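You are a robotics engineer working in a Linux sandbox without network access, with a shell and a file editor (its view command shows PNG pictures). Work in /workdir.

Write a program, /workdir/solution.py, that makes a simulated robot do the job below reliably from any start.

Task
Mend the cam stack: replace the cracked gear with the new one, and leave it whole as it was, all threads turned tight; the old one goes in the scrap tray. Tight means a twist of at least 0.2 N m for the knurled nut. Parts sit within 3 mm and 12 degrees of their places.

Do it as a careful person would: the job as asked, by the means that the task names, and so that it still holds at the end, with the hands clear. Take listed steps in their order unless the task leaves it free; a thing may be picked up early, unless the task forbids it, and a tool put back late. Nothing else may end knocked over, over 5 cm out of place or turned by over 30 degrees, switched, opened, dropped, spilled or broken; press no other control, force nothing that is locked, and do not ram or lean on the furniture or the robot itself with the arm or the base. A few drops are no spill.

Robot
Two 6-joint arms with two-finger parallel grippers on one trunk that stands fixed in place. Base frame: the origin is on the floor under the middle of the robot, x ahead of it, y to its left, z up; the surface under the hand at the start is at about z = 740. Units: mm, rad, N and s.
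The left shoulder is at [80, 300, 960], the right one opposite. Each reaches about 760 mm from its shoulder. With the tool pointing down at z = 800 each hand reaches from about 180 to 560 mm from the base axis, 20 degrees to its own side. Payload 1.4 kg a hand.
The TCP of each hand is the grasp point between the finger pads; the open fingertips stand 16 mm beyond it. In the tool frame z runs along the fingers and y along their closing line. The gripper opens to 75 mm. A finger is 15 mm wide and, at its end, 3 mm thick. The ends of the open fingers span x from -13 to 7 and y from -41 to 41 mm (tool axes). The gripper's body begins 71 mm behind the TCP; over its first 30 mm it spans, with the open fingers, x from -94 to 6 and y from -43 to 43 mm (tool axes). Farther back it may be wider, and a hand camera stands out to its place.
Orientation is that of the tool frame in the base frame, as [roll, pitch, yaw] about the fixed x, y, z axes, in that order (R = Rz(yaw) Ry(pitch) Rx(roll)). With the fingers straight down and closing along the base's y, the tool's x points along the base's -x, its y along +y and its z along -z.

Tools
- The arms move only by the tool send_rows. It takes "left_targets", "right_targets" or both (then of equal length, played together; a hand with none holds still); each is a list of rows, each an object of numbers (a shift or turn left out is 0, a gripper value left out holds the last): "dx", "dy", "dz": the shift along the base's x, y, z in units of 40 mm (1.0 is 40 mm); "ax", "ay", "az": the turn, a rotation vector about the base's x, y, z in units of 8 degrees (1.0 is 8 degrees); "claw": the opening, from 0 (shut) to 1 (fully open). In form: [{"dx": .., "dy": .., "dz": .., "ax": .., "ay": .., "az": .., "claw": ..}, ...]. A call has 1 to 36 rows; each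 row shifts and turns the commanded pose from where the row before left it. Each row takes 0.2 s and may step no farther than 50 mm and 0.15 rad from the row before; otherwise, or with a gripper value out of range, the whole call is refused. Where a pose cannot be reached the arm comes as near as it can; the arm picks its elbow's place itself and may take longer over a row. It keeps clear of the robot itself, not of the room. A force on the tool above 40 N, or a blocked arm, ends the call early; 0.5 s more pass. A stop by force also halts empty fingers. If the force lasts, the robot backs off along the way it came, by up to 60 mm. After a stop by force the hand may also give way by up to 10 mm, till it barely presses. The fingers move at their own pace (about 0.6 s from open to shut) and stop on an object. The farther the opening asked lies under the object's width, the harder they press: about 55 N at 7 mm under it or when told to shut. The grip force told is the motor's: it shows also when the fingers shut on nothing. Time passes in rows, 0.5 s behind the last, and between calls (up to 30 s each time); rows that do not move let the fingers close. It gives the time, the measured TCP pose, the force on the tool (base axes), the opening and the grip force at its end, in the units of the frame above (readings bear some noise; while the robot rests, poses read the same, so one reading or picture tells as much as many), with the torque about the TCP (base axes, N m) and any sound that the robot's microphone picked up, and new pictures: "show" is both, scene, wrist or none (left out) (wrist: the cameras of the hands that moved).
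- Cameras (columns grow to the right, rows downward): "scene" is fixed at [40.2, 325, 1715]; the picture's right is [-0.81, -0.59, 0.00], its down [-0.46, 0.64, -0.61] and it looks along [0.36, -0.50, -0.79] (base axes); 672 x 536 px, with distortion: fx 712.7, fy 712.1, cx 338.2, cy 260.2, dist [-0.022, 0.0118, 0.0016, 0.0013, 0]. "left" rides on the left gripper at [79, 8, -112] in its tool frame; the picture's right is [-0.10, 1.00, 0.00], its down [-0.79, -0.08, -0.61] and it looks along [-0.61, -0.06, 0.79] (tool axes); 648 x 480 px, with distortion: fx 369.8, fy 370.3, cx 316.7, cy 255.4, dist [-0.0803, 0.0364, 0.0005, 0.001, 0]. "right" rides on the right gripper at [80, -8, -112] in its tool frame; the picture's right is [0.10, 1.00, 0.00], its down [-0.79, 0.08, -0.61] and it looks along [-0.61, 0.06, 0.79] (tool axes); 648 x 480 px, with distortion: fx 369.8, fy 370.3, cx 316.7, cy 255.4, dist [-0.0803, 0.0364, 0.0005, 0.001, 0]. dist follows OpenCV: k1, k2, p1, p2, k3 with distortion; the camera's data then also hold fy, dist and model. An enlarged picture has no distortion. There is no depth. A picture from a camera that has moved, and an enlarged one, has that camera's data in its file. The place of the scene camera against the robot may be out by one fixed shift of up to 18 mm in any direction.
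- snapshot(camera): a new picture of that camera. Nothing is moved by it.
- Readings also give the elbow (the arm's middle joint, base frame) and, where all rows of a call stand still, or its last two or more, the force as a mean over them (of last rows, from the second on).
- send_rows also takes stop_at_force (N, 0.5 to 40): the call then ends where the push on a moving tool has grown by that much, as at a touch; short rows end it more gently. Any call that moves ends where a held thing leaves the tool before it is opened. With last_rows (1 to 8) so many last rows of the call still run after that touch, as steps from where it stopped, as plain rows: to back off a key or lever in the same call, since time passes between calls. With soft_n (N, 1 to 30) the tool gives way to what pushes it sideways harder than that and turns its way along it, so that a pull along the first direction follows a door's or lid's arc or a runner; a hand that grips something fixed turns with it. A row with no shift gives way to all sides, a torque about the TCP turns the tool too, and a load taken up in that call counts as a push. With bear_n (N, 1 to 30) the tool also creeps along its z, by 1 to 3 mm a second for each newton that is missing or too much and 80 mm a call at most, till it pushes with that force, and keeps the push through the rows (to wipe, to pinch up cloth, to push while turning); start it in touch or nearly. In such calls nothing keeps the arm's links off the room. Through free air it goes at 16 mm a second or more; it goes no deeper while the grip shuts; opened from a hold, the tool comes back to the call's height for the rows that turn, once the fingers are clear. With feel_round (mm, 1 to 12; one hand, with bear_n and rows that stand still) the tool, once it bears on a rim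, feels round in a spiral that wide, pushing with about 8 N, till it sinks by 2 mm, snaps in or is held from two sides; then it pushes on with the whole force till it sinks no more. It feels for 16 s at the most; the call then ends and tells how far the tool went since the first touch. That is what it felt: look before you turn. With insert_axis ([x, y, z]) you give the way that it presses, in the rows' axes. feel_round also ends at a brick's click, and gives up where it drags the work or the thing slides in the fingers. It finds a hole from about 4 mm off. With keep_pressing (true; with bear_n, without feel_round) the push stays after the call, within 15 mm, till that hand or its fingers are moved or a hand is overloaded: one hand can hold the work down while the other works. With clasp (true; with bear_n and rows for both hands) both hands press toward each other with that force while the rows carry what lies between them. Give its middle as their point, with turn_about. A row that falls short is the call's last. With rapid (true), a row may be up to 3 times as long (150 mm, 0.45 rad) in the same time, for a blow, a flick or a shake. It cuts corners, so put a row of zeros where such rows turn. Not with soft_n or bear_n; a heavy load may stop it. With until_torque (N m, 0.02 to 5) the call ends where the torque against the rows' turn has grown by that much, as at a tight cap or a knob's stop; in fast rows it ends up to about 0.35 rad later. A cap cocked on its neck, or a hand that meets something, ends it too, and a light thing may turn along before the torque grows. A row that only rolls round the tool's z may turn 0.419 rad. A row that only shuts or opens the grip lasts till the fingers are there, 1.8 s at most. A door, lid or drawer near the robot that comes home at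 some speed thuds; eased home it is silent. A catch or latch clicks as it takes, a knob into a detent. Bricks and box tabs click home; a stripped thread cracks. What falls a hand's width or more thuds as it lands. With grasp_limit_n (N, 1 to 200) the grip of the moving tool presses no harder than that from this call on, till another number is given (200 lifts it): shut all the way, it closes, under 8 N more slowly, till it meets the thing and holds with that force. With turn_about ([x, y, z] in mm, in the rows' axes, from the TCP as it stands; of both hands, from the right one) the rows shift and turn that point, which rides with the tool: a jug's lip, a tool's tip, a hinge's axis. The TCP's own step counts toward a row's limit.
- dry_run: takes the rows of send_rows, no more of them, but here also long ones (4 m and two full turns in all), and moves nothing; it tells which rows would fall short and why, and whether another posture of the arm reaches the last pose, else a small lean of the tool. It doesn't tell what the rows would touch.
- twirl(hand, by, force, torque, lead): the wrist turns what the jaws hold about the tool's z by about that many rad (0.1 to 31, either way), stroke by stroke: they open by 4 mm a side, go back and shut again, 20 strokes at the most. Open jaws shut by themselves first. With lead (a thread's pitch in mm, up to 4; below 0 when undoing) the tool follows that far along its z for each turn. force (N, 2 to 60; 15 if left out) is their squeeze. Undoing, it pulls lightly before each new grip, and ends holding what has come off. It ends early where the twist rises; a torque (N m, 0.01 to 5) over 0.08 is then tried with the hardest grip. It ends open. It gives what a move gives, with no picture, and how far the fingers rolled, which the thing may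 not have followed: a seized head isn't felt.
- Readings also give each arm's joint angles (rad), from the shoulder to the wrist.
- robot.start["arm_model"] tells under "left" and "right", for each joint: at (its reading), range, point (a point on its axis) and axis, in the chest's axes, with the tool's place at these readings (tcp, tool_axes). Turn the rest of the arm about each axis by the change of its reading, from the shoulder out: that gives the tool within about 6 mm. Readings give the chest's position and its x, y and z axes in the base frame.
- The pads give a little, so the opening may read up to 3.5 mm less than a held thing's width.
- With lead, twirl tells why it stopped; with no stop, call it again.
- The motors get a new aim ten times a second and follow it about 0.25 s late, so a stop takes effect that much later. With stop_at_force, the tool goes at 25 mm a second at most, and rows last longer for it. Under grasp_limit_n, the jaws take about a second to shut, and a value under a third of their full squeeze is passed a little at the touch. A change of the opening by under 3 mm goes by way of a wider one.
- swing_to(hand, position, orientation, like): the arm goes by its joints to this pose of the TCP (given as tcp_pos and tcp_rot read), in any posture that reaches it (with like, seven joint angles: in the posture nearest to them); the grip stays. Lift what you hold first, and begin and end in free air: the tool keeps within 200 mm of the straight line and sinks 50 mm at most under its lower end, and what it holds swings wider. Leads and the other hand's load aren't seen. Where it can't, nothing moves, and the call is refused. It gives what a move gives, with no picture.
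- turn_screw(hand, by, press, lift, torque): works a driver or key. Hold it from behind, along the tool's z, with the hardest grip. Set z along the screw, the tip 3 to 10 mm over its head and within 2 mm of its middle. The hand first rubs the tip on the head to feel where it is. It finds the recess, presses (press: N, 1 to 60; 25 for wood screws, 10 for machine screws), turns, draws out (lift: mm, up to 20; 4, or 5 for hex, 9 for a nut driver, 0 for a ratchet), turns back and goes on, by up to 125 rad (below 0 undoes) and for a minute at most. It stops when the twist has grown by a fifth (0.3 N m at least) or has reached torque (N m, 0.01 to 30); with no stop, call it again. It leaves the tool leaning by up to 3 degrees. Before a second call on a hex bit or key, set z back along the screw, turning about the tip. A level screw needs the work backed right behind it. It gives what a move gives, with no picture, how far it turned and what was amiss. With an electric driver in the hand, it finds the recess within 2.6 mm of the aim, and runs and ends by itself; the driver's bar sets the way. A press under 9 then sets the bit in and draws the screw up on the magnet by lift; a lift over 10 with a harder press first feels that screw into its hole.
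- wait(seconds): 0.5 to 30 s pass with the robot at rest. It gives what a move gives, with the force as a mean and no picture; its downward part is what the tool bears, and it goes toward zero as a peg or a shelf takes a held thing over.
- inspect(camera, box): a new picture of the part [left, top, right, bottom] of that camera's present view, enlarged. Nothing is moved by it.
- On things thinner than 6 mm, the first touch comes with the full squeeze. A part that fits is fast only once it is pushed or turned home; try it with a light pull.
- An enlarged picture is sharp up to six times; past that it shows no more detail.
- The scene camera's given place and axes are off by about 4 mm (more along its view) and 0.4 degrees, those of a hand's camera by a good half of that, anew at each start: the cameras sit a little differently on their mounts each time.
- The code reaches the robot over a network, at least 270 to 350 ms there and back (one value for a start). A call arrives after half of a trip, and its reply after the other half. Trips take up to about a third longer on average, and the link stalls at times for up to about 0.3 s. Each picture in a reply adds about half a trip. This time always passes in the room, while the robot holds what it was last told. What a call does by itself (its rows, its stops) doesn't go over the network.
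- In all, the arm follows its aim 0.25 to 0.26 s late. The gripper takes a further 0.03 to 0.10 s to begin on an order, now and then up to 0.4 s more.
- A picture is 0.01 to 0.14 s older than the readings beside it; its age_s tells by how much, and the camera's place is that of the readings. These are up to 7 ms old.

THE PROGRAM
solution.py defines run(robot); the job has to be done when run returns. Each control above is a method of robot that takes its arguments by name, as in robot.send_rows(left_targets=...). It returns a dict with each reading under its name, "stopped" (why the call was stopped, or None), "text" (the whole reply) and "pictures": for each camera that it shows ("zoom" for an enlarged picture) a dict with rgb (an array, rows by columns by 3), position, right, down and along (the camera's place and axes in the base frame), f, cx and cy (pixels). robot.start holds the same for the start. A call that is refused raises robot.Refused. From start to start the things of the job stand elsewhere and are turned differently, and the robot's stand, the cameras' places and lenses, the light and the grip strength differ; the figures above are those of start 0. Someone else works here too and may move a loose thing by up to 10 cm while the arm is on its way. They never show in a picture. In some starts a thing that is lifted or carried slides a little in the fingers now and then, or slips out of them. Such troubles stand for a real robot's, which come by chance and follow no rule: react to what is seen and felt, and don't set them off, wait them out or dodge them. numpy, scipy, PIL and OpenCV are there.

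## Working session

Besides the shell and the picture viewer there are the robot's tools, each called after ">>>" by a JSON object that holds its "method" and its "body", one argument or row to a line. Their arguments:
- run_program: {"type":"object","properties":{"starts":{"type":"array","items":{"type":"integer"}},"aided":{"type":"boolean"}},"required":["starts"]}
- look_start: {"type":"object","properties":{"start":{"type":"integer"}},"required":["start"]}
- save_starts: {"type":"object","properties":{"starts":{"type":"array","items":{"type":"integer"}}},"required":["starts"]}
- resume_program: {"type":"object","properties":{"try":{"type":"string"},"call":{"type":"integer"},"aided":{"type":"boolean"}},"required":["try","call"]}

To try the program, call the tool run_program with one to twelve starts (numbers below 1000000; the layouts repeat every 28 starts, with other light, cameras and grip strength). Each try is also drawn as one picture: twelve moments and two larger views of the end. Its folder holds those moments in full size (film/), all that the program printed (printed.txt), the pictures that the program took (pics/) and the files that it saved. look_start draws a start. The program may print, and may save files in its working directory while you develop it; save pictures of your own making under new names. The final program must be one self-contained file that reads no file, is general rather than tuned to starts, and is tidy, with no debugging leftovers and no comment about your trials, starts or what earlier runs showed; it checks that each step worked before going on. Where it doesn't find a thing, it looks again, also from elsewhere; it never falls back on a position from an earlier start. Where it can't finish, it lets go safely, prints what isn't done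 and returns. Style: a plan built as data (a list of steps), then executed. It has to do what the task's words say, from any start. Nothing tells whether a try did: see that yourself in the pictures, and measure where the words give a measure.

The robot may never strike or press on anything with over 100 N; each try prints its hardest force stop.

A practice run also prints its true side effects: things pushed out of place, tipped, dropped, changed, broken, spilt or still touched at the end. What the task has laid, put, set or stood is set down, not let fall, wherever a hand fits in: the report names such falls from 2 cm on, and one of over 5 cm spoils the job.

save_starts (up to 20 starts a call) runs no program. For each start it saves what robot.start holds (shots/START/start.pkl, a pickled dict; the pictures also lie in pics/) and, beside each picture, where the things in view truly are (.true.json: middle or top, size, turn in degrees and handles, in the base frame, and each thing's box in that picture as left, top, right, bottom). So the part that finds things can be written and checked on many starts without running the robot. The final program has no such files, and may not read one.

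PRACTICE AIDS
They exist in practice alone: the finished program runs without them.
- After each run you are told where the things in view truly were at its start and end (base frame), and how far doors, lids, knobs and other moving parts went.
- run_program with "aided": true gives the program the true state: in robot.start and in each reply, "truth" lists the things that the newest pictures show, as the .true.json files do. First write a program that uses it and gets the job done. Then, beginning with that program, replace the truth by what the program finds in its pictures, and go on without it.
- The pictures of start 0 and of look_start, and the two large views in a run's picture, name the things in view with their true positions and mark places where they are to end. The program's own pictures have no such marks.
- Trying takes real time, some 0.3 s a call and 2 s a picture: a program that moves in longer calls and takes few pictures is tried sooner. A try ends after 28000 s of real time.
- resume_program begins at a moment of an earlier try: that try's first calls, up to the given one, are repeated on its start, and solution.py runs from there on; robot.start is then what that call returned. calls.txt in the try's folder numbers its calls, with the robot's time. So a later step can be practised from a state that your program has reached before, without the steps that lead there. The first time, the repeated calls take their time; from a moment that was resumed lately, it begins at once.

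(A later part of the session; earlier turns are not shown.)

```bash
cd /workdir && cat runs/010_start0/out.txt | cut -c1-230 | head -150
```

```text
=== 0 find the stack  call 0 t 0 wall 0
  1 look
     spot base [ 22. -12.] 0.45
       learn base y [ 20.5 -10.9   5.3] [ 2.  -2.9] n 103 share 0.69 tip moved [-11.4  21.2  -3.1] 
  2 t3 send n7   -> tip [-69.7  -3.7 941.8] h -0.4 lean 4.8 lead [ 1.   1.2 -1.8] gap 74.8 F [-2. -2. -0.] Mz 0.02 
  3 t4 send n2   -> tip [-69.9  -0.4 939.6] h -0.0 lean 4.7 lead [ 0.8  1.6 -1.9] gap 74.8 F [-1.  0. -1.] Mz -0.03 
  4 look
     spot base [-2. -2.] 0.43
       learn base y [ 4.5 -2.9 -3.2] [ 0.9 -0.7] n 137 share 0.69 tip moved [-2.3  4.3  3.7] 
       learn base y [ 0.2 -0.2 -0.3] [ 0.3 -0.1] n 137 share 0.85 tip moved [0.  0.4 0.2] 
       learn y [ 2.3 -0.4 -3.4] [0.3 0.8] n 265 share 0.59 tip moved [0.3 0.8 0.5] 
     knurled nut thr spot 0.71 n 265 share 0.59 [ -0.1  -0.  872.4] [-0.   0.1 -0.7] d [-0.1 -0.  -0.1] TRUE off [-0.1 -0.  -0.1] yaw -1 tilt 0
  5 t7 send n9   -> tip [-22.8  22.8 907.4] h -44.1 lean 9.8 lead [ 1.8 -0.8 -2.4] gap 74.8 F [-5. -3. -1.] Mz 0.00 
  6 t8 send n2   -> tip [-19.5  19.6 905.4] h -44.8 lean 9.8 lead [ 1.3 -0.6 -2.8] gap 74.8 F [1. 0. 0.] Mz -0.01 
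  7 look
     spot base [-2.  0.] 0.34
       learn base y [ 0.3 -0.7  0.9] [-0.  -0.1] n 125 share 0.63 tip moved [-0.1  0.6 -0.6] 
       learn base y [-0.1  0.1  0.3] [0.1 0. ] n 118 share 0.79 tip moved [ 0.  -0.  -0.1] 
       learn y [ 2.4 -1.3 -3.9] [1.3 1.1] n 314 share 0.70 tip moved [-0.3 -0.3  0.8] 
     knurled nut thr spot 0.65 n 314 share 0.70 [ -0.    0.3 872.3] [0.2 0.2 0.5] d [-0.   0.3 -0.2] TRUE off [-0.1  0.3 -0.2] yaw 1 tilt 0
  8 t14 send n18   -> tip [-11.3 -19.8 904.7] h 69.9 lean 7.6 lead [ 1.4 -0.4  0.5] gap 74.8 F [ 1.  1. -0.] Mz -0.02 
  9 t15 send n2   -> tip [-10.8 -21.4 904.4] h 69.9 lean 7.6 lead [2.1 0.9 1.2] gap 74.8 F [-0. -0. -0.] Mz -0.03 
  10 look
     spot base [ 0. -2.] 0.39
       learn base y [ 1.2 -1.2  0.6] [ 0.2 -0.3] n 115 share 0.58 tip moved [-0.7  0.8 -0.5] 
       learn base y [-0.  -0.1  0.2] [ 0.2 -0.1] n 109 share 0.73 tip moved [-0.   0.1 -0.1] 
       learn y [ 1.2  1.5 -3.3] [-0.8  1.4] n 269 share 0.60 tip moved [-0.3  0.2  0.7] 
     knurled nut thr spot 0.49 n 269 share 0.60 [  0.1  -0.3 872.3] [-0.1  0.1  0.7] d [ 0.1 -0.3 -0.2] TRUE off [ 0.1 -0.3 -0.2] yaw 1 tilt 0
  11 t18 send n8   -> tip [  1.   -3.8 901.7] h 109.2 lean 10.0 lead [ 0.4  0.8 -1.8] gap 74.8 F [-2. -1. -0.] Mz -0.02 
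  12 t19 send n2   -> tip [ -0.7   0.2 900.6] h 109.7 lean 9.9 lead [-0.5  1.  -3. ] gap 74.8 F [-1.  0.  0.] Mz 0.01 
  13 look
     spot base [2. 2.] 0.24
       learn base y [-0.2 -1.   0.6] [-0.3 -0.6] n 72 share 0.50 tip moved [-0.   0.6 -0.1] 
       learn base y [-0.  -0.3  0.5] [-0.  -0.4] n 63 share 0.71 tip moved [-0.   0.1 -0.1] 
       learn y [ 0.2  1.  -2.5] [-0.9 -0.3] n 362 share 0.81 tip moved [-0.3 -0.   0.6] 
     knurled nut thr spot 0.78 n 362 share 0.81 [  0.4  -0.2 872.3] [-0.2 -0.1  0.1] d [ 0.4 -0.2 -0.2] TRUE off [ 0.4 -0.2 -0.2] yaw 0 tilt 0
=== 1 find the new gear  call 13 t 19 wall 25
  14 look
       learn base y [-0.  -0.3  0.6] [ 0.1 -0.1] n 62 share 0.69 tip moved [-0.   0.1 -0.1] 
     wide new gear [-94.4  57.3 756. ] [   0.    0. -132.] 0.90
  15 t26 send n18 claw 75  -> tip [-94.9  56.4 872.9] h 0.0 lean 1.4 lead [0.5 0.6 1.1] gap 74.8 F [1. 1. 0.] Mz 0.04 
  16 t27 send n4   -> tip [-93.5  58.5 816.5] h 0.1 lean 2.1 lead [-0.7  0.4 -2.9] gap 74.8 F [ 0. -0.  0.] Mz 0.00 
  17 look
       learn base y [-2.5  1.2  1.8] [0.8 0.5] n 79 share 0.61 tip moved [ 0.9 -1.1 -0.8] 
       learn y [-0.1 -1.9 -0.6] [-0.3 -0.1] n 386 share 0.76 tip moved [-0.1  0.   0.1] 
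     new gear rest spot 0.80 n 386 share 0.76 [-96.   58.6 756. ] [  -0.1   -0.  -132. ] d [-1.7  1.3 -0. ] TRUE off [-0.   0.6 -0. ] yaw 0 tilt 0
=== 2 find the scrap tray  call 17 t 27 wall 37
  18 look
       learn base y [-3.7 -0.2  2.9] [2.4 0.9] n 87 share 0.67 tip moved [ 0.2 -0.1 -0.3] 
     wide scrap tray [  8.4 158.4 762. ] [  0.   0. -60.] 0.54
  19 t32 send n7 claw 75  -> tip [  6.8 157.1 858.9] h 0.0 lean 21.8 lead [ 1.7  1.7 -2. ] gap 74.8 F [-3. -4.  0.] Mz 0.00 
  20 t34 send n2   -> tip [  8.9 159.3 856.5] h -0.1 lean 21.9 lead [ 1.1  0.9 -2.4] gap 74.8 F [-0. -0.  0.] Mz 0.00 
  21 look
       learn base y [1.7 1.2 1. ] [0.3 0.1] n 41 share 0.57 tip moved [-0.9 -0.8 -1.5] 
       learn y [-0.9 16.5  0.1] [-1. -0.] n 162 share 0.71 tip moved [-0.1 -0.2  0.1] 
     scrap tray rest spot 0.44 n 162 share 0.71 [ 23.4 166.2 762. ] [ -0.4  -0.  -65.3] d [15.   7.8  0. ] TRUE off [-0.6 -1.8] yaw -0
=== 3 unscrew the nut  call 21 t 34 wall 46
  22 t39 send n16 claw 41  -> tip [  1.1   3.2 881. ] h -89.2 lean 8.1 lead [-2.  -1.1  3.5] gap 41.2 F [ 2.  1. -0.] Mz 0.01 
  23 t40 send n2   -> tip [ -1.4  -0.5 884.6] h -89.7 lean 8.3 lead [-0.6 -0.7  3.3] gap 41.2 F [-2. -1. -1.] Mz 0.00 
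  24 look
       learn base y [-0.9 -0.   0.3] [-0.1  0. ] n 81 share 0.75 tip moved [ 0.6 -0.3 -0. ] 
       learn y [ 0.3 -1.2 -1.3] [ 0.8 -0.8] n 323 share 0.72 tip moved [-0.2  0.4  0.1] 
     knurled nut climb spot 0.69 n 323 share 0.72 [  0.1  -0.  872.1] [ 0.4 -0.3  0. ] d [ 0.1 -0.  -0.2] TRUE off [ 0.1  0.  -0.4] yaw 0 tilt 0
  25 t43 send n5   -> tip [ -1.6  -1.3 863.5] h -90.0 lean 8.1 lead [ 0.8 -0.4 -2.7] gap 41.2 F [ 0.  1. -0.] Mz 0.03 
  26 t44 send n2   -> tip [ -1.1  -0.9 860.6] h -90.1 lean 8.2 lead [ 2.6  1.7 -0.1] gap 41.2 F [-2. -1.  0.] Mz 0.00 
  27 t46 send n2 claw 0 {'grasp_limit_n': 35} -> tip [  0.1  -0.4 861. ] h -90.0 lean 8.1 lead [ 1.5  1.1 -0.5] gap 24.0 F [0. 0. 0.] Mz 0.01 
  28 t53 send n30  {'until_torque': 1.5} -> tip [ -0.3  -0.3 862. ] h 134.6 lean 8.2 lead [0.1 0.5 0.7] gap 24.0 F [1. 1. 1.] Mz -0.03 
  29 t56 send n13 claw 41 {'rapid': True} -> tip [ -1.7   1.5 864.3] h -89.5 lean 7.9 lead [ 1.1 -0.2  2.6] gap 40.3 F [-0.  0. -1.] Mz 0.01 
  30 look
       learn base y [-0.7  0.2  0.3] [-0.1 -0. ] n 81 share 0.69 tip moved [ 0.4 -0.2 -0. ] 
       learn y [ 0.1 -0.7 -1.4] [ 1.1 -0.2] n 296 share 0.67 tip moved [-0.1  0.1  0. ] 
     knurled nut climb spot 0.70 n 296 share 0.67 [  0.  -0. 872.] [ 0.5 -0.1  6.9] d [ 0.  -0.  -0.8] TRUE off [ 0.   0.1 -0.5] yaw 144 tilt 0
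  31 t58 send n2   -> tip [  1.    0.1 863.5] h -89.8 lean 7.9 lead [ 0.1 -1.2 -2.9] gap 40.3 F [0. 0. 1.] Mz -0.03 
  32 t60 send n2 claw 0 {'grasp_limit_n': 35} -> tip [  0.1  -0.1 861.1] h -89.7 lean 8.0 lead [ 1.  -1.  -0.4] gap 24.4 F [-0.  1. -0.] Mz -0.02 
  33 t67 send n30  {'until_torque': 1.5} -> tip [  0.4  -1.1 862.1] h 134.5 lean 8.2 lead [ 0.2 -0.2  0.6] gap 24.4 F [1. 1. 0.] Mz -0.08 
  34 t70 send n13 claw 41 {'rapid': True} -> tip [  0.3   2.8 864.8] h -89.5 lean 7.9 lead [-1.1 -1.   1.9] gap 41.6 F [1. 1. 0.] Mz 0.00 
  35 look
       learn base y [-0.5 -0.1  0.2] [-0.6 -0.9] n 89 share 0.73 tip moved [ 0.3  0.  -0. ] 
       learn y [0.2 0.6 0.8] [ 0.9 -0.2] n 348 share 0.78 tip moved [-0.  0. -0.] 
     knurled nut climb spot 0.72 n 348 share 0.78 [  0.    0.  872.8] [ 0.5 -0.1 15.2] d [0.  0.  0.1] TRUE off [ 0.   0.1 -0.7] yaw -73 tilt 0
  36 t72 send n2   -> tip [ -2.7  -0.2 859.3] h -89.7 lean 8.2 lead [ 0.9 -0.8  2.4] gap 41.6 F [1. 1. 1.] Mz 0.02 
  37 t73 send n2   -> tip [ -0.1  -0.6 863.6] h -89.9 lean 8.0 lead [ 1.6 -0.1  2.6] gap 41.6 F [-2. -1. -1.] Mz -0.01 
  38 t75 send n2 claw 0 {'grasp_limit_n': 35} -> tip [ -0.1  -0.4 866.5] h -89.9 lean 7.9 lead [ 1.6 -0.4 -0.4] gap 24.3 F [-1. -0.  0.] Mz -0.01 
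  39 t82 send n30  {'until_torque': 1.5} -> tip [  0.2  -1.3 867.5] h 134.3 lean 8.3 lead [ 0.3 -0.4  0.8] gap 24.3 F [-2. -2. -0.] Mz -0.09 
  40 t85 send n13 claw 41 {'rapid': True} -> tip [ -0.6   2.1 865. ] h -89.2 lean 8.1 lead [ 0.1 -1.1  2.6] gap 41.6 F [-3. -1. -1.] Mz 0.04 
  41 look
       learn base y [-0.3 -0.   0.9] [-0.6  0.1] n 87 share 0.71 tip moved [ 0.3 -0.1 -0.2] 
       learn y [0.1 0.9 0.8] [ 0.8 -0.3] n 354 share 0.80 tip moved [-0. -0. -0.] 
     knurled nut climb spot 0.71 n 354 share 0.80 [  0.    0.  873.5] [ 0.4 -0.1  5.3] d [ 0.   0.  -0.1] TRUE off [ 0.   0.1 -1. ] yaw 54 tilt 0
  42 t87 send n2   -> tip [ -1.4  -0.8 861.8] h -89.6 lean 8.1 lead [ 0.6 -0.2  0.4] gap 41.6 F [2. 1. 0.] Mz 0.04 
  43 t88 send n2   -> tip [  1.4   0.4 867.3] h -89.8 lean 8.0 lead [ 0.5  0.1 -0.5] gap 41.6 F [-1.  0.  1.] Mz 0.03 
  44 t91 send n2 claw 0 {'grasp_limit_n': 15} -> tip [ -0.2  -0.1 865.7] h -90.0 lean 8.1 lead [2.1 0.4 1.2] gap 24.7 F [-5. -1. -0.] Mz -0.01 
  45 t94 send n13  {'rapid': True} -> tip [  0.   -1.3 867.2] h 134.4 lean 8.2 lead [0.3 0.  0.4] gap 24.7 F [-0.  0.  1.] Mz -0.02 
  46 t98 send n13 claw 41 {'rapid': True} -> tip [ -0.6   3.  865.6] h -89.1 lean 7.9 lead [-0.4 -0.7  2.6] gap 40.7 F [-2. -1. -1.] Mz 0.00 
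  47 look
       learn base y [-0.5  0.6  0.4] [-1.  -0.3] n 87 share 0.71 tip moved [ 0.3 -0.5 -0. ] 
       learn y [-0.1  1.2  1.1] [ 0.5 -0. ] n 366 share 0.82 tip moved [-0.  -0.1 -0. ] 
     knurled nut climb spot 0.70 n 366 share 0.82 [  0.    0.  874.1] [ 0.2  0.  -4.6] d [ 0.   0.  -0.1] TRUE off [ 0.   0.1 -1.4] yaw 179 tilt 0
  48 t100 send n2   -> tip [ -1.5  -1.1 861.7] h -89.7 lean 8.1 lead [ 0.1 -0.1  1.1] gap 40.7 F [ 2.  0. -0.] Mz 0.01 
  49 t101 send n2   -> tip [  0.9  -0.1 867.8] h -89.8 lean 7.9 lead [ 0.8  1.1 -0.4] gap 40.7 F [-2. -0. -1.] Mz 0.05 
  50 t103 send n2 claw 0 {'grasp_limit_n': 15} -> tip [  0.2  -0.2 867.6] h -89.8 lean 7.9 lead [ 1.5  1.2 -0.2] gap 25.0 F [-2. -1. -0.] Mz -0.03 
  51 t107 send n13  {'rapid': True} -> tip [  0.4  -0.9 868.9] h 134.0 lean 8.1 lead [ 0.3 -0.9  0.4] gap 25.0 F [1. 1. 1.] Mz 0.00 
  52 t110 send n13 claw 41 {'rapid': True} -> tip [ -1.5   2.3 866.1] h -89.2 lean 8.1 lead [0.4 0.3 2.9] gap 41.0 F [2. 1. 1.] Mz -0.01 
  53 look
       learn base y [ 0.2 -0.2  0.5] [-0.2  0.3] n 86 share 0.69 tip moved [-0.1  0.3 -0.2] 
       learn y [0.  1.  1.3] [ 0.6 -0.3] n 379 share 0.85 tip moved [-0. -0. -0.] 
     knurled nut climb spot 0.74 n 379 share 0.85 [  0.    0.  875.1] [ 0.3 -0.1  2.7] d [0.  0.  0.3] TRUE off [ 0.1  0.1 -1.4] yaw -36 tilt 0
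  54 t112 send n2   -> tip [ -0.7  -1.3 866.2] h -89.5 lean 8.1 lead [1.8 0.4 2.8] gap 41.0 F [1. 0. 1.] Mz -0.01 
  55 t114 send n2 claw 0 {'grasp_limit_n': 15} -> tip [  0.1  -1.2 867.1] h -89.7 lean 8.1 lead [ 1.1 -0.   1.8] gap 24.9 F [1. 1. 1.] Mz -0.02 
  56 t118 send n13  {'rapid': True} -> tip [ -0.3  -0.9 868.3] h 134.1 lean 8.5 lead [ 1.3 -1.3  0.7] gap 24.9 F [1. 1. 1.] Mz -0.05 
  57 t122 send n13 claw 41 {'rapid': True} -> tip [ -0.7   3.1 868.6] h -89.2 lean 7.9 lead [-0.2 -0.7  1.3] gap 41.2 F [1. 1. 0.] Mz 0.02 
  58 look
       learn base y [0.1 0.2 0.1] [ 0.1 -0.4] n 82 share 0.68 tip moved [-0.1 -0.1 -0.2] 
       learn y [0.2 1.  1.1] [ 0.5 -0.3] n 373 share 0.84 tip moved [-0. -0. -0.] 
     knurled nut climb spot 0.73 n 373 share 0.84 [  0.   0. 876.] [ 0.3 -0.1 10.8] d [0.  0.  0.1] TRUE off [ 0.1  0.1 -0.5] yaw 108 tilt 0
  59 t123 send n2   -> tip [ -0.8  -0.6 866.1] h -89.8 lean 8.1 lead [ 1.8 -0.7 -1.5] gap 41.2 F [0. 1. 1.] Mz 0.00 
  60 t126 send n2 claw 0 {'grasp_limit_n': 15} -> tip [ -0.4  -1.  866.4] h -89.8 lean 8.1 lead [ 1.4 -0.3 -1.8] gap 25.0 F [ 0. -0.  1.] Mz -0.01 
  61 t129 send n13  {'rapid': True} -> tip [ -0.1  -1.1 867.8] h 134.1 lean 8.5 lead [ 1.4 -1.1  0.6] gap 25.0 F [ 1.  1. -0.] Mz 0.00 
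  62 t133 send n13 claw 41 {'rapid': True} -> tip [ -1.7   2.7 869.1] h -89.2 lean 7.9 lead [ 0.5 -0.1  1.7] gap 40.7 F [ 0. -0.  0.] Mz 0.02 
  63 look
       learn base y [ 0.2 -0.3  0. ] [-0.1 -0.4] n 88 share 0.68 tip moved [-0.2  0.3 -0.1] 
       learn y [-0.2  1.3  1.3] [ 0.8 -0.2] n 370 share 0.83 tip moved [ 0.  -0.  -0.1] 
     knurled nut climb spot 0.77 n 370 share 0.83 [ -0.    0.  876.7] [ 0.4 -0.1  0.6] d [-0.  0. -0.] TRUE off [-0.   0.1 -0.8] yaw -126 tilt 0
  64 t134 send n2   -> tip [ -1.2   1.1 867.8] h -89.4 lean 7.9 lead [ 1.7 -1.5 -2.4] gap 40.7 F [-0.  1.  0.] Mz -0.06 
  65 t136 send n2   -> tip [  0.   -0.1 867.9] h -89.7 lean 7.9 lead [ 1.7 -1.3 -2.7] gap 40.7 F [-0.  1. -0.] Mz 0.05 
  66 t138 send n2 claw 0 {'grasp_limit_n': 15} -> tip [ -0.3  -0.9 865.2] h -89.8 lean 7.8 lead [ 2.  -0.6  0.1] gap 25.0 F [-1. -1. -0.] Mz 0.03 
  67 t141 send n13  {'rapid': True} -> tip [  0.1  -1.5 866.8] h 134.3 lean 8.4 lead [ 1.1 -0.6  0.3] gap 25.0 F [2. 1. 1.] Mz -0.06 
  68 t145 send n13 claw 41 {'rapid': True} -> tip [ -0.2   2.8 871. ] h -89.4 lean 7.9 lead [-0.7 -0.5  0.4] gap 41.1 F [1. 0. 1.] Mz 0.01 
  69 look
       learn base y [ 0.3 -0.1  0.6] [-0.8  0. ] n 84 share 0.72 tip moved [-0.2 -0.  -0.2] 
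       learn y [-0.2  1.1  1. ] [ 1.  -0.1] n 365 share 0.82 tip moved [-0. -0. -0.] 
     knurled nut climb spot 0.77 n 365 share 0.82 [  0.    0.  877.3] [ 0.5 -0.  -8.7] d [ 0.   0.  -0.1] TRUE off [ 0.1  0.1 -1.2] yaw 0 tilt 0
  70 t147 send n2   -> tip [ -4.1   0.3 865.1] h -89.6 lean 8.1 lead [ 2.7 -1.3  0.9] gap 41.1 F [1. 0. 0.] Mz 0.02 
  71 t148 send n2   -> tip [  1.5   0.4 873.1] h -89.8 lean 7.9 lead [ 1.6 -1.5 -2.5] gap 41.1 F [-1. -0. -0.] Mz 0.02 
  72 t150 send n2 claw 0 {'grasp_limit_n': 15} -> tip [  0.1  -0.5 872.7] h -90.0 lean 7.9 lead [ 2.8 -0.7 -2. ] gap 24.8 F [-1. -0.  0.] Mz -0.01 
  73 t154 send n13  {'rapid': True} -> tip [ -0.   -1.3 874.5] h 134.3 lean 8.1 lead [ 1.1 -1.   0.1] gap 24.7 F [4. 2. 2.] Mz -0.03 
  74 t156 send n4   -> tip [ -1.2  -1.7 875.1] h 134.4 lean 8.5 lead [ 2.  -0.4 10.1] gap 24.7 F [-0. -1. -4.] Mz 0.04 
  75 t157 send n3   -> tip [  0.1  -1.2 874.6] h 134.4 lean 8.4 lead [ 1.3 -0.2 -2.3] gap 24.7 F [1. 1. 2.] Mz -0.01 
  76 t160 send n13 claw 41 {'rapid': True} -> tip [ -1.    2.5 870.8] h -89.6 lean 7.8 lead [ 0.6 -0.8  1. ] gap 40.9 F [-1. -0.  0.] Mz -0.02 
  77 look
       learn base y [ 0.2 -0.9 -0.3] [-0.3 -0.9] n 91 share 0.75 tip moved [-0.3  0.7 -0. ] 
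       learn y [-0.   1.1  1.2] [ 0.9 -0. ] n 383 share 0.85 tip moved [-0. -0. -0.] 
     knurled nut climb spot 0.78 n 383 share 0.85 [  0.1   0.  878.1] [ 0.5 -0.  -1. ] d [0.1 0.  0. ] TRUE off [ 0.1  0.1 -1.4] yaw 144 tilt 0
  78 t162 send n2   -> tip [ -1.7   1.2 868. ] h -89.6 lean 7.8 lead [ 2.5 -1.7 -1.2] gap 40.9 F [0. 0. 0.] Mz -0.01 
  79 t164 send n2   -> tip [ -0.6  -0.6 870.3] h -89.9 lean 7.9 lead [ 3.4 -0.9  1.1] gap 40.9 F [-5. -1. -0.] Mz 0.02 
  80 t166 send n2 claw 0 {'grasp_limit_n': 15} -> tip [  0.   -0.2 872.8] h -89.9 lean 7.8 lead [ 2.8 -1.4 -1.5] gap 25.0 F [1. 1. 1.] Mz 0.00 
  81 t169 send n13  {'rapid': True} -> tip [  0.3  -1.6 874.6] h 134.2 lean 8.1 lead [ 0.9 -1.   0.1] gap 25.0 F [ 0.  0. -0.] Mz -0.02 
  82 t171 send n4   -> tip [ -1.9  -2.  882. ] h 134.4 lean 8.5 lead [ 2.8 -0.4  3. ] gap 25.0 F [ 1. -0. -1.] Mz 0.02 
  83 t172 send n3   -> tip [  1.1   0.8 897.9] h 134.6 lean 8.3 lead [ 1.6  0.3 -2.9] gap 25.0 F [-2. -1.  0.] Mz 0.00 
=== 4 set the nut aside  call 83 t 172 wall 241
```

```bash
cd /workdir && cat runs/010_start5/out.txt | cut -c1-230 | head -90
```

```text
=== 0 find the stack  call 0 t 0 wall 0
  1 look
     spot base [-16.   8.] 0.43
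       learn base y [ -8.5   9.4 -13.9] [-0.1  4.3] n 116 share 0.70 tip moved [ -9.5 -14.4   3.8] 
  2 t3 send n6   -> tip [-71.5  -1.9 940.6] h -0.0 lean 4.5 lead [ 1.4  1.8 -0.7] gap 74.9 F [-2. -1. -1.] Mz 0.00 
  3 t4 send n2   -> tip [-69.2   0.7 938.5] h 0.1 lean 4.7 lead [ 0.5  1.2 -0.9] gap 74.9 F [-3. -1. -1.] Mz 0.02 
  4 look
     spot base [0. 0.] 0.45
       learn base y [1.2 0.9 3.3] [-0.1  0.8] n 130 share 0.66 tip moved [-2.6 -1.1 -3.6] 
       learn base y [-0.2 -0.   0.2] [0.  0.5] n 126 share 0.78 tip moved [-0.4  0.  -0.2] 
       learn y [ 3.  -0.8 -3. ] [0.3 1.8] n 325 share 0.72 tip moved [-0.8  1.3  0. ] 
     knurled nut thr spot 0.79 n 325 share 0.72 [ -0.1  -0.1 872.4] [-0.   0.2 -0.8] d [-0.1 -0.1 -0.1] TRUE off [-0.1 -0.1 -0.1] yaw -1 tilt 0
  5 t7 send n9   -> tip [-23.9  24.4 906.5] h -43.9 lean 10.0 lead [ 2.1 -1.2 -1.5] gap 74.9 F [-4. -2. -1.] Mz -0.01 
  6 t9 send n2   -> tip [-19.4  19.2 905.2] h -44.8 lean 9.9 lead [ 1.4 -0.3 -2.5] gap 74.9 F [-1. -1.  1.] Mz -0.01 
  7 look
     spot base [0. 2.] 0.33
       learn base y [-0.4  0.6  0.9] [-0.  -0.2] n 121 share 0.61 tip moved [ 0.5 -0.5 -0.7] 
       learn base y [-0.  0.  0.] [-0.1 -0.1] n 116 share 0.78 tip moved [ 0.  -0.  -0.1] 
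       learn y [ 2.4 -1.1 -4. ] [0.8 0.9] n 308 share 0.69 tip moved [-0.4 -0.5  1. ] 
     knurled nut thr spot 0.66 n 308 share 0.69 [ -0.1   0.3 872.3] [0.2 0.1 0. ] d [-0.1  0.3 -0.2] TRUE off [-0.1  0.3 -0.2] yaw 0 tilt 0
  8 t14 send n18   -> tip [-10.7 -19.  903.2] h 69.8 lean 7.8 lead [ 0.8 -1.1  1.8] gap 74.9 F [6. 2. 1.] Mz -0.02 
  9 t15 send n2   -> tip [-10.2 -21.1 903.7] h 69.8 lean 7.6 lead [1.4 0.3 3.5] gap 74.9 F [-0.  0. -1.] Mz -0.04 
  10 look
     spot base [0. 2.] 0.36
       learn base y [-0.6  1.3  1. ] [ 0.3 -0. ] n 115 share 0.58 tip moved [ 0.5 -0.8 -0.6] 
       learn base y [-0.1 -0.1  0.3] [ 0.2 -0.1] n 116 share 0.78 tip moved [-0.   0.1 -0.1] 
       learn y [ 1.2  1.7 -3.8] [-0.5 -0.2] n 302 share 0.67 tip moved [-0.3  0.3  0.9] 
     knurled nut thr spot 0.55 n 302 share 0.67 [  0.2  -0.3 872.3] [-0.1 -0.  -0.6] d [ 0.2 -0.3 -0.2] TRUE off [ 0.2 -0.4 -0.2] yaw -1 tilt 0
  11 t18 send n8   -> tip [  5.1  -3.8 901.8] h 109.3 lean 10.1 lead [-1.   2.3 -1.7] gap 74.9 F [-2. -1. -0.] Mz -0.05 
  12 t20 send n2   -> tip [ -0.3   1.2 898.7] h 109.9 lean 9.9 lead [-0.9  1.3 -0.8] gap 74.9 F [-6. -3. -2.] Mz 0.09 
  13 look
     spot base [2. 4.] 0.21
       learn base y [-0.2 -0.7  0.6] [-0.3 -0.2] n 65 share 0.47 tip moved [ 0.1  0.3 -0.1] 
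       learn base y [0.  0.3 0.2] [-0.6 -0.1] n 63 share 0.76 tip moved [-0.   0.  -0.1] 
       learn y [ 0.4  0.7 -1.9] [-0.7 -0.2] n 357 share 0.80 tip moved [-0.3 -0.   0.6] 
     knurled nut thr spot 0.81 n 357 share 0.80 [  0.4  -0.2 872.4] [-0.2 -0.1  0.2] d [ 0.4 -0.2 -0.1] TRUE off [ 0.4 -0.2 -0.1] yaw 0 tilt 0
=== 1 find the new gear  call 13 t 20 wall 25
  14 look
       learn base y [0.  0.  0.8] [-0.3 -0.4] n 62 share 0.75 tip moved [-0.   0.1 -0.1] 
     wide new gear [-145.9  126.   756. ] [   0.    0. -144.] 0.89
  15 t27 send n18 claw 75  -> tip [-145.2  125.   860.9] h -0.1 lean 1.8 lead [-0.6  0.8  1. ] gap 74.9 F [3. 2. 0.] Mz 0.04 
  16 t28 send n3   -> tip [-146.   126.8  819. ] h -0.2 lean 2.4 lead [-1.   0.2 -5. ] gap 74.9 F [-0.  0.  0.] Mz 0.04 
  17 look
       learn base y [0.4 3.7 0.6] [ 0.2 -0. ] n 87 share 0.92 tip moved [ 0.1 -2.8 -0.5] 
       learn y [-1.2 -3.9  0.2] [-0.4 -0.5] n 389 share 0.77 tip moved [-0.1 -0.  -0.1] 
     new gear rest spot 0.62 n 389 share 0.77 [-147.   129.9  756. ] [  -0.1   -0.1 -146.5] d [-1.1  3.9 -0. ] TRUE off [ 1.   0.9 -0. ] yaw -1 tilt 0
=== 2 find the scrap tray  call 17 t 28 wall 37
  18 look
       learn base y [-0.5  0.2  0.3] [0.1 0.3] n 86 share 0.91 tip moved [ 0.  -0.1 -0. ] 
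     wide scrap tray [ 42.7 163.7 762. ] [ 0.  0. 60.] 0.42
find the scrap tray: the hand has no room or reach
  19 t33 send n2 claw 68  -> tip [-147.2  122.9  815.9] h -0.2 lean 1.7 lead [ 0.1  1.  -2.7] gap 68.0 F [-0. -1. -0.] Mz -0.03 
  20 look
       learn base y [ 0.8 -0.  -0.9] [-0.6  0.5] n 72 share 0.92 tip moved [-0.1 -0.1 -0. ] 
     wide scrap tray [ 41.8 162.8 762. ] [ 0.  0. 60.] 0.31
  21 t37 send n10   -> tip [-47.9  54.6 850.7] h 15.3 lean 3.3 lead [ 1.2 -1.1 -3.8] gap 68.0 F [-2. -1.  1.] Mz -0.04 
  22 t38 send n4   -> tip [-50.1  48.9 828.5] h 15.4 lean 4.4 lead [-0.4 -0.9 -3.9] gap 68.0 F [ 3.  2. -0.] Mz -0.01 
  23 look
       learn base y [-1.2  0.3  1. ] [0.4 0.1] n 106 share 0.68 tip moved [ 0.8 -0.3 -0.6] 
     wide scrap tray [ 57.  152.4 762. ] [ 0.  0. 60.] 0.37
find the scrap tray: the hand has no room or reach
  24 t41 send n2 claw 68  -> tip [-49.5  48.4 827.5] h 15.5 lean 4.6 lead [-0.  -0.9 -3.5] gap 68.0 F [ 0. -0.  1.] Mz -0.03 
  25 look
       learn base y [-0.3  0.   0.4] [0.3 0.3] n 112 share 0.71 tip moved [ 0.  -0.1 -0.1] 
     wide scrap tray [ 56.9 152.3 762. ] [ 0.  0. 60.] 0.37
find the scrap tray: the hand has no room or reach
  26 t43 send n2 claw 68  -> tip [-49.5  48.3 827.4] h 15.5 lean 4.6 lead [-0.  -0.9 -3.5] gap 68.0 F [-1.  0.  1.] Mz -0.02 
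  27 look
       learn base y [-0.2  0.1  0.3] [0.1 0.1] n 119 share 0.76 tip moved [ 0.  -0.1 -0.1] 
     wide scrap tray [ 57.  152.2 762. ] [ 0.  0. 60.] 0.37
find the scrap tray: the hand has no room or reach
  28 t46 send n2 claw 68  -> tip [-49.4  48.2 827.2] h 15.5 lean 4.6 lead [-0.  -0.8 -3.4] gap 68.0 F [-1. -0.  0.] Mz -0.05 
  29 look
       learn base y [-0.2  0.1  0.1] [0.1 0.1] n 107 share 0.69 tip moved [ 0.1 -0.  -0. ] 
     wide scrap tray [ 37.  151.1 762. ] [  0.   0. -24.] 0.37
find the scrap tray: the hand has no room or reach
  30 t48 send n2 claw 68  -> tip [-49.4  48.2 826.8] h 15.5 lean 4.6 lead [-0.  -0.8 -3. ] gap 68.0 F [-0. -0.  0.] Mz 0.00 
=== 23 clear the hand  call 30 t 48 wall 63
  31 t52 send n15 claw 75  -> tip [-149.9  -58.   957.7] h 0.6 lean 9.7 lead [-0.6 -1.4  0.3] gap 74.9 F [1. 0. 1.] Mz 0.01 
  32 t54 send n3   -> tip [-150.4  -60.7  928.8] h 0.2 lean 10.0 lead [-0.2 -0.7 -1.1] gap 74.9 F [0. 1. 1.] Mz 0.02 
Not done: find the scrap tray; unscrew the nut; set the nut aside; set the pressure plate aside; set cam 6 aside; set cam 5 aside; set cam 4 aside; set cam 3 aside; set cam 2 aside; set cam 1 aside; scrap the cracked gear; fit the
END t 54 wall 73
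```

```bash
cd /workdir && cat runs/010_start0/out.txt | cut -c1-230 | tail -n +150 | head -120
```

```text
=== 4 set the nut aside  call 83 t 172 wall 241
  84 t178 send n25   -> tip [ -53.6 -119.2  850. ] h -34.2 lean 7.8 lead [ 3.1 -1.7 -0.1] gap 25.0 F [4. 1. 0.] Mz 0.02 
  85 t180 send n4   -> tip [ -48.9 -123.3  797.4] h -34.9 lean 8.5 lead [ 2.4 -1.2 -4.4] gap 25.0 F [0. 0. 1.] Mz -0.01 
  86 look
     knurled nut held spot 0.60 n 280 share 0.82 [ -49.3 -123.   801.7] [ 0.4 -0.1 54.5] d [-0.2  0.1 -0.8] TRUE off [ 1.7 -1.  -0.8] yaw 145 tilt 0
       learn base y [-0.  -0.3  0.7] [-0.2  0. ] n 95 share 0.90 tip moved [-0.9  0.3 -0.4] 
     free [ -68. -110.] True
  87 t182 send n4   -> tip [ -71.7 -111.9  770. ] h -35.2 lean 8.4 lead [2.9 1.2 1.1] gap 25.0 F [ 0. -0. -0.] Mz 0.03 
  88 t184 send n5   -> tip [ -66.8 -109.4  750. ] h -35.1 lean 8.9 lead [ 2.3  0.4 -2.5] gap 25.0 F [0. 0. 0.] Mz 0.02 
  89 t185 send n2 claw 41  -> tip [ -66.3 -109.3  749.7] h -35.2 lean 9.0 lead [ 1.8  0.6 -2.2] gap 41.0 F [-0. -1.  1.] Mz 0.02 
  90 t187 send n4   -> tip [ -72.9 -110.6  790.1] h -35.0 lean 8.7 lead [ 4.1 -0.3  2.5] gap 41.0 F [ 1. -0. -1.] Mz -0.04 
  91 look
       learn base y [ 0.3 -0.2  0.5] [-0.3 -0.1] n 97 share 0.91 tip moved [-0.5  0.2 -0.4] 
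       learn y [-0.2  1.2  0.7] [0.4 0.3] n 396 share 0.88 tip moved [ 0.1  0.  -0.2] 
     knurled nut rest spot 0.83 n 396 share 0.88 [ -67.9 -108.7  755. ] [ 0.1  0.  53.7] d [-0.6  0.4  0. ] TRUE off [0.1 0.3 0.5] yaw 144 tilt 0
=== 5 set the pressure plate aside  call 91 t 187 wall 256
  92 t190 send n10 claw 47  -> tip [ -0.7   0.2 890.5] h -35.2 lean 10.0 lead [ 1.4 -1.  -3.8] gap 46.7 F [-3. -1. -0.] Mz 0.02 
  93 t192 send n2   -> tip [  1.1   0.9 874.1] h -35.2 lean 9.9 lead [ 0.2 -1.9 -6. ] gap 46.7 F [ 0. -0.  1.] Mz 0.03 
  94 look
       learn base y [ 0.1 -0.7 -0.1] [-0.1 -0.4] n 102 share 0.76 tip moved [-0.1  0.6  0. ] 
       learn y [-3.3  2.5  4.5] [ 3.1 -0.2] n 149 share 0.50 tip moved [ 0.1 -0.2 -0.1] 
     pressure plate thr spot 0.82 n 149 share 0.50 [ -0.1   0.4 858. ] [ 0.3 -0.  -0.7] d [-0.1  0.4 -0. ] TRUE off [-0.1  0.4 -0. ] yaw -10 tilt 0
  95 t194 send n4   -> tip [ -3.   -0.5 851.5] h -35.0 lean 9.9 lead [ 1.3 -0.5 -3.7] gap 46.7 F [1. 1. 0.] Mz -0.02 
  96 t195 send n3   -> tip [ -0.4   1.  858.4] h -35.1 lean 10.0 lead [ 2.1 -0.1 -2.7] gap 46.7 F [-2. -1. -0.] Mz 0.03 
  97 t196 send n2   -> tip [  0.8   1.2 855.6] h -35.2 lean 10.1 lead [ 1.  -1.6 -4.6] gap 46.7 F [-0.  0.  0.] Mz -0.03 
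  98 t198 send n2 claw 0 {'grasp_limit_n': 35} -> tip [  0.2   0.7 855.4] h -35.1 lean 10.1 lead [ 1.6 -0.9 -4.4] gap 32.6 F [2. 1. 2.] Mz 0.01 
  99 look
       learn base y [ 0.1 -0.5  0.6] [ 0.1 -0.2] n 120 share 0.85 tip moved [-0.1  0.4 -0.2] 
       learn y [-3.2  2.6  2.7] [-0.1 -0.2] n 125 share 0.57 tip moved [ 0.1 -0.4  0.4] 
     pressure plate thr spot 0.50 n 125 share 0.57 [ -0.4   0.7 857.8] [-0.  -0.1 -0.3] d [-0.4  0.7 -0.2] TRUE off [-0.4  0.7 -0.2] yaw -9 tilt 0
set the pressure plate aside: the fingers came to the wrong height on the pressure plate
  100 t200 send n2 claw 68  -> tip [ -0.8   0.3 853.5] h -35.0 lean 9.9 lead [ 2.5 -0.5 -2.4] gap 67.6 F [ 1.  0. -0.] Mz 0.00 
  101 t202 send n5 claw 47  -> tip [ -3.4  -0.6 881.9] h -34.9 lean 9.8 lead [3.3 0.8 3.9] gap 47.4 F [ 1. -0.  0.] Mz 0.02 
  102 t204 send n2   -> tip [  0.8   2.1 875. ] h -35.0 lean 10.3 lead [ 2.1 -0.3 -5.2] gap 47.4 F [-1. -1.  0.] Mz 0.03 
  103 look
       learn base y [-0.2  0.2  0.4] [ 0.1 -0.3] n 106 share 0.80 tip moved [ 0.1 -0.2 -0.1] 
       learn y [-3.   2.6  4. ] [1.7 3. ] n 166 share 0.55 tip moved [0. 0. 0.] REJECTED
     pressure plate thr spot 0.83 n 166 share 0.55 [ -2.5   2.3 861.4] [ 1.6  2.9 -0.7] d [-2.5  2.3  3.4] TRUE off [-2.7  2.5  3.4] yaw -10 tilt 0
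  104 t206 send n4   -> tip [ -6.    5.7 856.1] h -34.7 lean 7.2 lead [ 1.5 -1.9 -4.2] gap 47.4 F [-1.  0.  0.] Mz 0.00 
  105 t207 send n3   -> tip [ -3.5   1.8 860.2] h -34.8 lean 7.1 lead [ 2.4 -0.9 -1. ] gap 47.4 F [-2.  0. -1.] Mz 0.00 
  106 t208 send n2   -> tip [ -3.6   2.5 857.5] h -34.6 lean 6.8 lead [ 3.2  0.8 -2.8] gap 47.4 F [-2. -1. -0.] Mz 0.01 
  107 t212 send n2 claw 0 {'grasp_limit_n': 35} -> tip [ -3.2   3.2 859. ] h -34.9 lean 6.8 lead [ 2.9  0.2 -4.4] gap 7.3 F [-1. -1.  0.] Mz 0.00 
set the pressure plate aside: the fingers missed the pressure plate
  108 t213 send n2 claw 68  -> tip [ -2.2   3.7 857.3] h -34.8 lean 6.8 lead [ 1.7 -0.2 -2.7] gap 67.4 F [-1. -1. -1.] Mz 0.00 
  109 look
       learn base y [-0.9  1.   0.4] [ 0.3 -0. ] n 119 share 0.80 tip moved [ 0.6 -0.9  0. ] 
     wide pressure plate [202.1  46.8 748. ] [0. 0. 0.] 0.38
set the pressure plate aside: the hand has no room or reach
  110 t215 send n2 claw 68  -> tip [ -1.6   2.5 857. ] h -35.1 lean 6.8 lead [ 1.7  0.1 -2.4] gap 67.4 F [2. 0. 0.] Mz 0.01 
  111 look
       learn base y [-0.2 -0.   0.1] [-0.  -0.4] n 121 share 0.82 tip moved [0.1 0.  0. ] 
     wide pressure plate [ 40.1  26.7 748. ] [0. 0. 0.] 0.40
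  112 t219 send n10 claw 75  -> tip [ 38.5  23.9 889.1] h 14.3 lean 10.5 lead [ 2.1  1.7 -2.8] gap 74.5 F [-3. -0. -0.] Mz -0.01 
  113 t220 send n5   -> tip [ 42.8  28.  807.3] h 14.8 lean 10.5 lead [-0.6  0.6 -4.1] gap 74.5 F [-0.  0.  1.] Mz 0.01 
  114 look
       learn base y [-1.3  0.2 -0.9] [-0.3 -0.2] n 58 share 0.89 tip moved [ 0.9 -0.1  0.9] 
     pressure plate rest spot 0.29  NONE at [ 40.1  26.7 748. ] [0. 0. 0.]
     pressure plate rest spot 0.26  NONE at [ 40.1  26.7 756. ] [0. 0. 0.]
  115 t224 send n11   -> tip [ -4.    4.2 904.4] h -34.0 lean 9.4 lead [ 2.9 -1.9 -0.1] gap 74.5 F [5. 3. 0.] Mz -0.05 
  116 t225 send n2   -> tip [  0.2  -0.1 910.5] h -34.7 lean 9.9 lead [ 2.6 -1.6 -3.4] gap 74.5 F [-2. -0.  0.] Mz -0.01 
  117 look
       learn base y [ 0.3 -0.7 -0.3] [ 0.2 -0.2] n 92 share 0.76 tip moved [-0.2  0.5  0.1] 
       learn y [-1.   1.5  2. ] [0.7 0.4] n 227 share 0.81 tip moved [-0.  -0.5  0.1] 
     pressure plate climb spot 0.89 n 227 share 0.81 [  0.1   0.3 857.8] [ 0.2 -0.  -0.2] d [ 0.1  0.3 -0.2] TRUE off [ 0.1  0.3 -0.2] yaw -8 tilt 0
  118 t228 send n4 claw 47  -> tip [ -0.9  -0.4 888. ] h -34.7 lean 9.7 lead [ 1.2  0.3 -1.8] gap 47.6 F [1. 0. 1.] Mz 0.04 
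  119 t229 send n2   -> tip [  1.4   0.9 874.5] h -34.8 lean 10.1 lead [ 0.3  0.4 -4.9] gap 47.6 F [ 1. -1.  0.] Mz 0.02 
  120 look
       learn base y [-0.3  1.   0.5] [ 0.1 -0.2] n 106 share 0.81 tip moved [ 0.2 -0.8 -0.3] 
       learn y [-2.6  2.4  3.6] [2.  1.5] n 193 share 0.65 tip moved [ 0.  -0.3 -0. ] 
     pressure plate thr spot 0.82 n 193 share 0.65 [  0.1   0.6 858. ] [ 0.2  0.1 -2.5] d [ 0.1  0.6 -0. ] TRUE off [ 0.1  0.7 -0. ] yaw -10 tilt 0
  121 t231 send n4   -> tip [ -1.3   0.4 853.1] h -35.2 lean 9.9 lead [ 0.6  0.4 -4.8] gap 47.6 F [0. 0. 2.] Mz 0.01 
  122 t233 send n2   -> tip [ -1.    0.9 850.8] h -35.2 lean 9.8 lead [ 2.4  0.2 -1.8] gap 47.6 F [-2. -1.  0.] Mz -0.01 
  123 t234 send n2   -> tip [  0.2   1.1 856.6] h -35.1 lean 9.8 lead [ 2.2  0.4 -0.8] gap 47.6 F [-1. -0. -1.] Mz -0.02 
  124 t237 send n2 claw 0 {'grasp_limit_n': 35} -> tip [ -0.7   0.2 859.7] h -34.8 lean 9.8 lead [ 3.   1.4 -4. ] gap 7.5 F [-1. -1.  1.] Mz 0.01 
set the pressure plate aside: the fingers missed the pressure plate
  125 t239 send n2 claw 68  -> tip [  1.1   1.  858. ] h -34.9 lean 10.0 lead [ 1.2  0.6 -2.2] gap 68.3 F [ 1. -1.  0.] Mz -0.01 
  126 look
       learn base y [-0.1 -0.6  0.5] [0.3 0.1] n 125 share 0.89 tip moved [-0.1  0.5 -0.1] 
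     wide pressure plate [ 39.5  26.1 748. ] [0. 0. 0.] 0.37
  127 t242 send n10 claw 75  -> tip [ 38.7  25.7 889.6] h 14.5 lean 10.5 lead [ 1.4 -0.1 -3.4] gap 75.0 F [-7. -4. -2.] Mz -0.01 
  128 t244 send n5   -> tip [ 39.2  26.7 807.3] h 14.7 lean 10.4 lead [ 1.7 -0.8 -4.5] gap 75.0 F [-0. -0.  0.] Mz -0.03 
  129 look
       learn base y [-0.4 -0.4 -0.2] [-0.1 -0.1] n 71 share 0.95 tip moved [0.3 0.3 0.3] 
     pressure plate rest spot 0.23  NONE at [ 39.5  26.1 748. ] [0. 0. 0.]
     pressure plate rest spot 0.21  NONE at [ 39.5  26.1 756. ] [0. 0. 0.]
  130 t248 send n11   -> tip [ -2.7   4.3 903.8] h -34.0 lean 9.3 lead [ 1.7 -2.2  0.7] gap 75.0 F [2. 1. 0.] Mz 0.03 
  131 t249 send n2   -> tip [ -1.1  -0.9 906.2] h -34.6 lean 9.6 lead [ 2.6 -1.2  1. ] gap 75.0 F [ 2.  1. -0.] Mz 0.03 
  132 look
       learn base y [ 0.6 -0.6  0. ] [ 0.1 -0.2] n 99 share 0.79 tip moved [-0.4  0.5 -0.1] 
       learn y [-1.5  1.4  2.4] [1.1 1.4] n 215 share 0.73 tip moved [ 0.  -0.3  0.1] 
     pressure plate climb spot 0.85 n 215 share 0.73 [  0.1   0.2 857.7] [0.2 0.2 0.6] d [ 0.1  0.2 -0.3] TRUE off [ 0.   0.2 -0.3] yaw -7 tilt 0
  133 t252 send n4 claw 47  -> tip [ -0.9  -0.3 889.6] h -34.8 lean 9.8 lead [ 1.1 -0.  -3.6] gap 46.9 F [ 2. -0. -0.] Mz -0.01 
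  134 t253 send n2   -> tip [  0.7   0.8 872.5] h -35.0 lean 10.0 lead [ 1.1 -0.1 -4.1] gap 46.9 F [1. 0. 1.] Mz 0.03 
  135 look
       learn base y [-0.6  0.8  0.2] [ 0.1 -0.2] n 105 share 0.78 tip moved [ 0.4 -0.7  0. ] 
       learn y [-2.9  2.4  3.8] [1.9 2.2] n 181 share 0.60 tip moved [ 0.  -0.2  0. ] 
     pressure plate thr spot 0.82 n 181 share 0.60 [ -0.    0.5 858. ] [0.2 0.1 0.9] d [-0.   0.5 -0. ] TRUE off [-0.   0.5 -0. ] yaw -7 tilt 0
  136 t255 send n4   -> tip [ -2.    1.6 854.3] h -35.1 lean 10.0 lead [ 0.9 -0.4 -5. ] gap 46.9 F [ 0. -0.  1.] Mz 0.00 
  137 t256 send n2   -> tip [ -1.5   1.3 852. ] h -35.1 lean 9.9 lead [ 2.5 -1.  -3.3] gap 46.9 F [-1.  0.  0.] Mz -0.01 
  138 t258 send n2   -> tip [ -0.2   1.5 856.7] h -35.1 lean 9.9 lead [ 2.6 -1.5 -1. ] gap 46.9 F [-1. -0.  0.] Mz 0.00 
  139 t259 send n2 claw 0 {'grasp_limit_n': 35} -> tip [ -1.1   0.9 856.7] h -35.0 lean 9.8 lead [ 3.2 -0.5 -0.9] gap 32.7 F [-1. -1.  0.] Mz -0.04 
  140 look
       learn base y [ 0.2 -0.5  0.5] [0.5 0.1] n 130 share 0.90 tip moved [-0.3  0.4 -0.1] 
       learn y [-0.9  0.7 -0.2] [-0.8 -2.2] n 126 share 0.56 tip moved [ 0.1 -0.2  0.3] 
     pressure plate thr spot 0.51 n 126 share 0.56 [ -0.6   0.3 857.8] [-0.1 -0.2  0.7] d [-0.6  0.3 -0.2] TRUE off [-0.5  0.3 -0.2] yaw -6 tilt 1
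set the pressure plate aside: the fingers came to the wrong height on the pressure plate
  141 t261 send n2 claw 68  -> tip [ -0.6   1.4 857. ] h -34.9 lean 9.8 lead [ 2.7 -1.  -1.1] gap 67.6 F [-2. -1. -0.] Mz -0.04 
=== 23 clear the hand  call 141 t 261 wall 341
  142 t264 send n8 claw 75  -> tip [-149.   -60.6  930.5] h -0.5 lean 9.6 lead [-0.5 -0.8 -0.6] gap 74.7 F [0. 0. 1.] Mz -0.07 
  143 t265 send n2   -> tip [-151.2  -60.5  930.6] h -0.3 lean 9.9 lead [-0.1 -0.4 -1.1] gap 74.7 F [1. 0. 0.] Mz 0.01 
Not done: set the pressure plate aside; set cam 6 aside; set cam 5 aside; set cam 4 aside; set cam 3 aside; set cam 2 aside; set cam 1 aside; scrap the cracked gear; fit the new gear; fit cam 1; fit cam 2; fit cam 3; fit cam 4; fi
END t 265 wall 344
```

```bash
cd /workdir && cat dev/lib.py mont.py; ls runs/010_start0 | head -50; python3 mont.py tmp/m.png 3 runs/010_start0/i0018.png runs/010_start0/i0021.png runs/010_start5/i0018.png runs/010_start5/i0023.png runs/010_start0/i0017.png runs/010_start5/i0017.png
```

```text
import glob,os
_d=os.path.dirname(os.path.abspath(__file__))
for _f in sorted(glob.glob(_d+'/../src/*.py')): exec(compile(open(_f).read(),_f,'exec'),globals())
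np.set_printoptions(precision=2,suppress=True,linewidth=200)
def draw(view,X,edges,img=None,col=(255,0,255),k=2):
    if img is None: img=cv2.resize(np.nan_to_num(view.rgb).clip(0,255).astype(np.uint8),None,fx=k,fy=k,interpolation=cv2.INTER_CUBIC)
    P,D=edges(view.eye(X))
    for u in (view.pixels(X,P)+.5)*k-.5:
        if 0<=u[0]<img.shape[1]-1 and 0<=u[1]<img.shape[0]-1: img[int(round(u[1])),int(round(u[0]))]=col
    return img
def save(name,ims,nc):
    h=max(i.shape[0] for i in ims); w=max(i.shape[1] for i in ims); M=np.zeros((h*((len(ims)+nc-1)//nc),w*nc,3),np.uint8)
    for k,i in enumerate(ims): M[h*(k//nc):h*(k//nc)+i.shape[0],w*(k%nc):w*(k%nc)+i.shape[1]]=i
    cv2.imwrite(name,M[:,:,::-1])
import sys
from PIL import Image, ImageDraw
out=sys.argv[1]; nc=int(sys.argv[2]); fs=sys.argv[3:]
ims=[Image.open(f).convert('RGB') for f in fs]
w=max(i.width for i in ims); h=max(i.height for i in ims)
M=Image.new('RGB',(w*nc,h*((len(ims)+nc-1)//nc)))
for k,i in enumerate(ims):
    ImageDraw.Draw(i).text((3,3),fs[k].split('/')[-1],fill=(255,255,0))
    M.paste(i,(w*(k%nc),h*(k//nc)))
M.save(out)
calls.txt
film
film.png
i0000.png
i0001.png
i0004.png
i0007.png
i0010.png
i0013.png
i0014.png
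i0017.png
i0018.png
i0021.png
i0024.png
i0030.png
i0035.png
i0041.png
i0047.png
i0053.png
i0058.png
i0063.png
i0069.png
i0077.png
i0086.png
i0091.png
i0094.png
i0099.png
i0103.png
i0109.png
i0111.png
i0114.png
i0117.png
i0120.png
i0126.png
i0129.png
i0132.png
i0135.png
i0140.png
log.pkl
out.txt
pics
printed.txt
solution.py
state.txt
```

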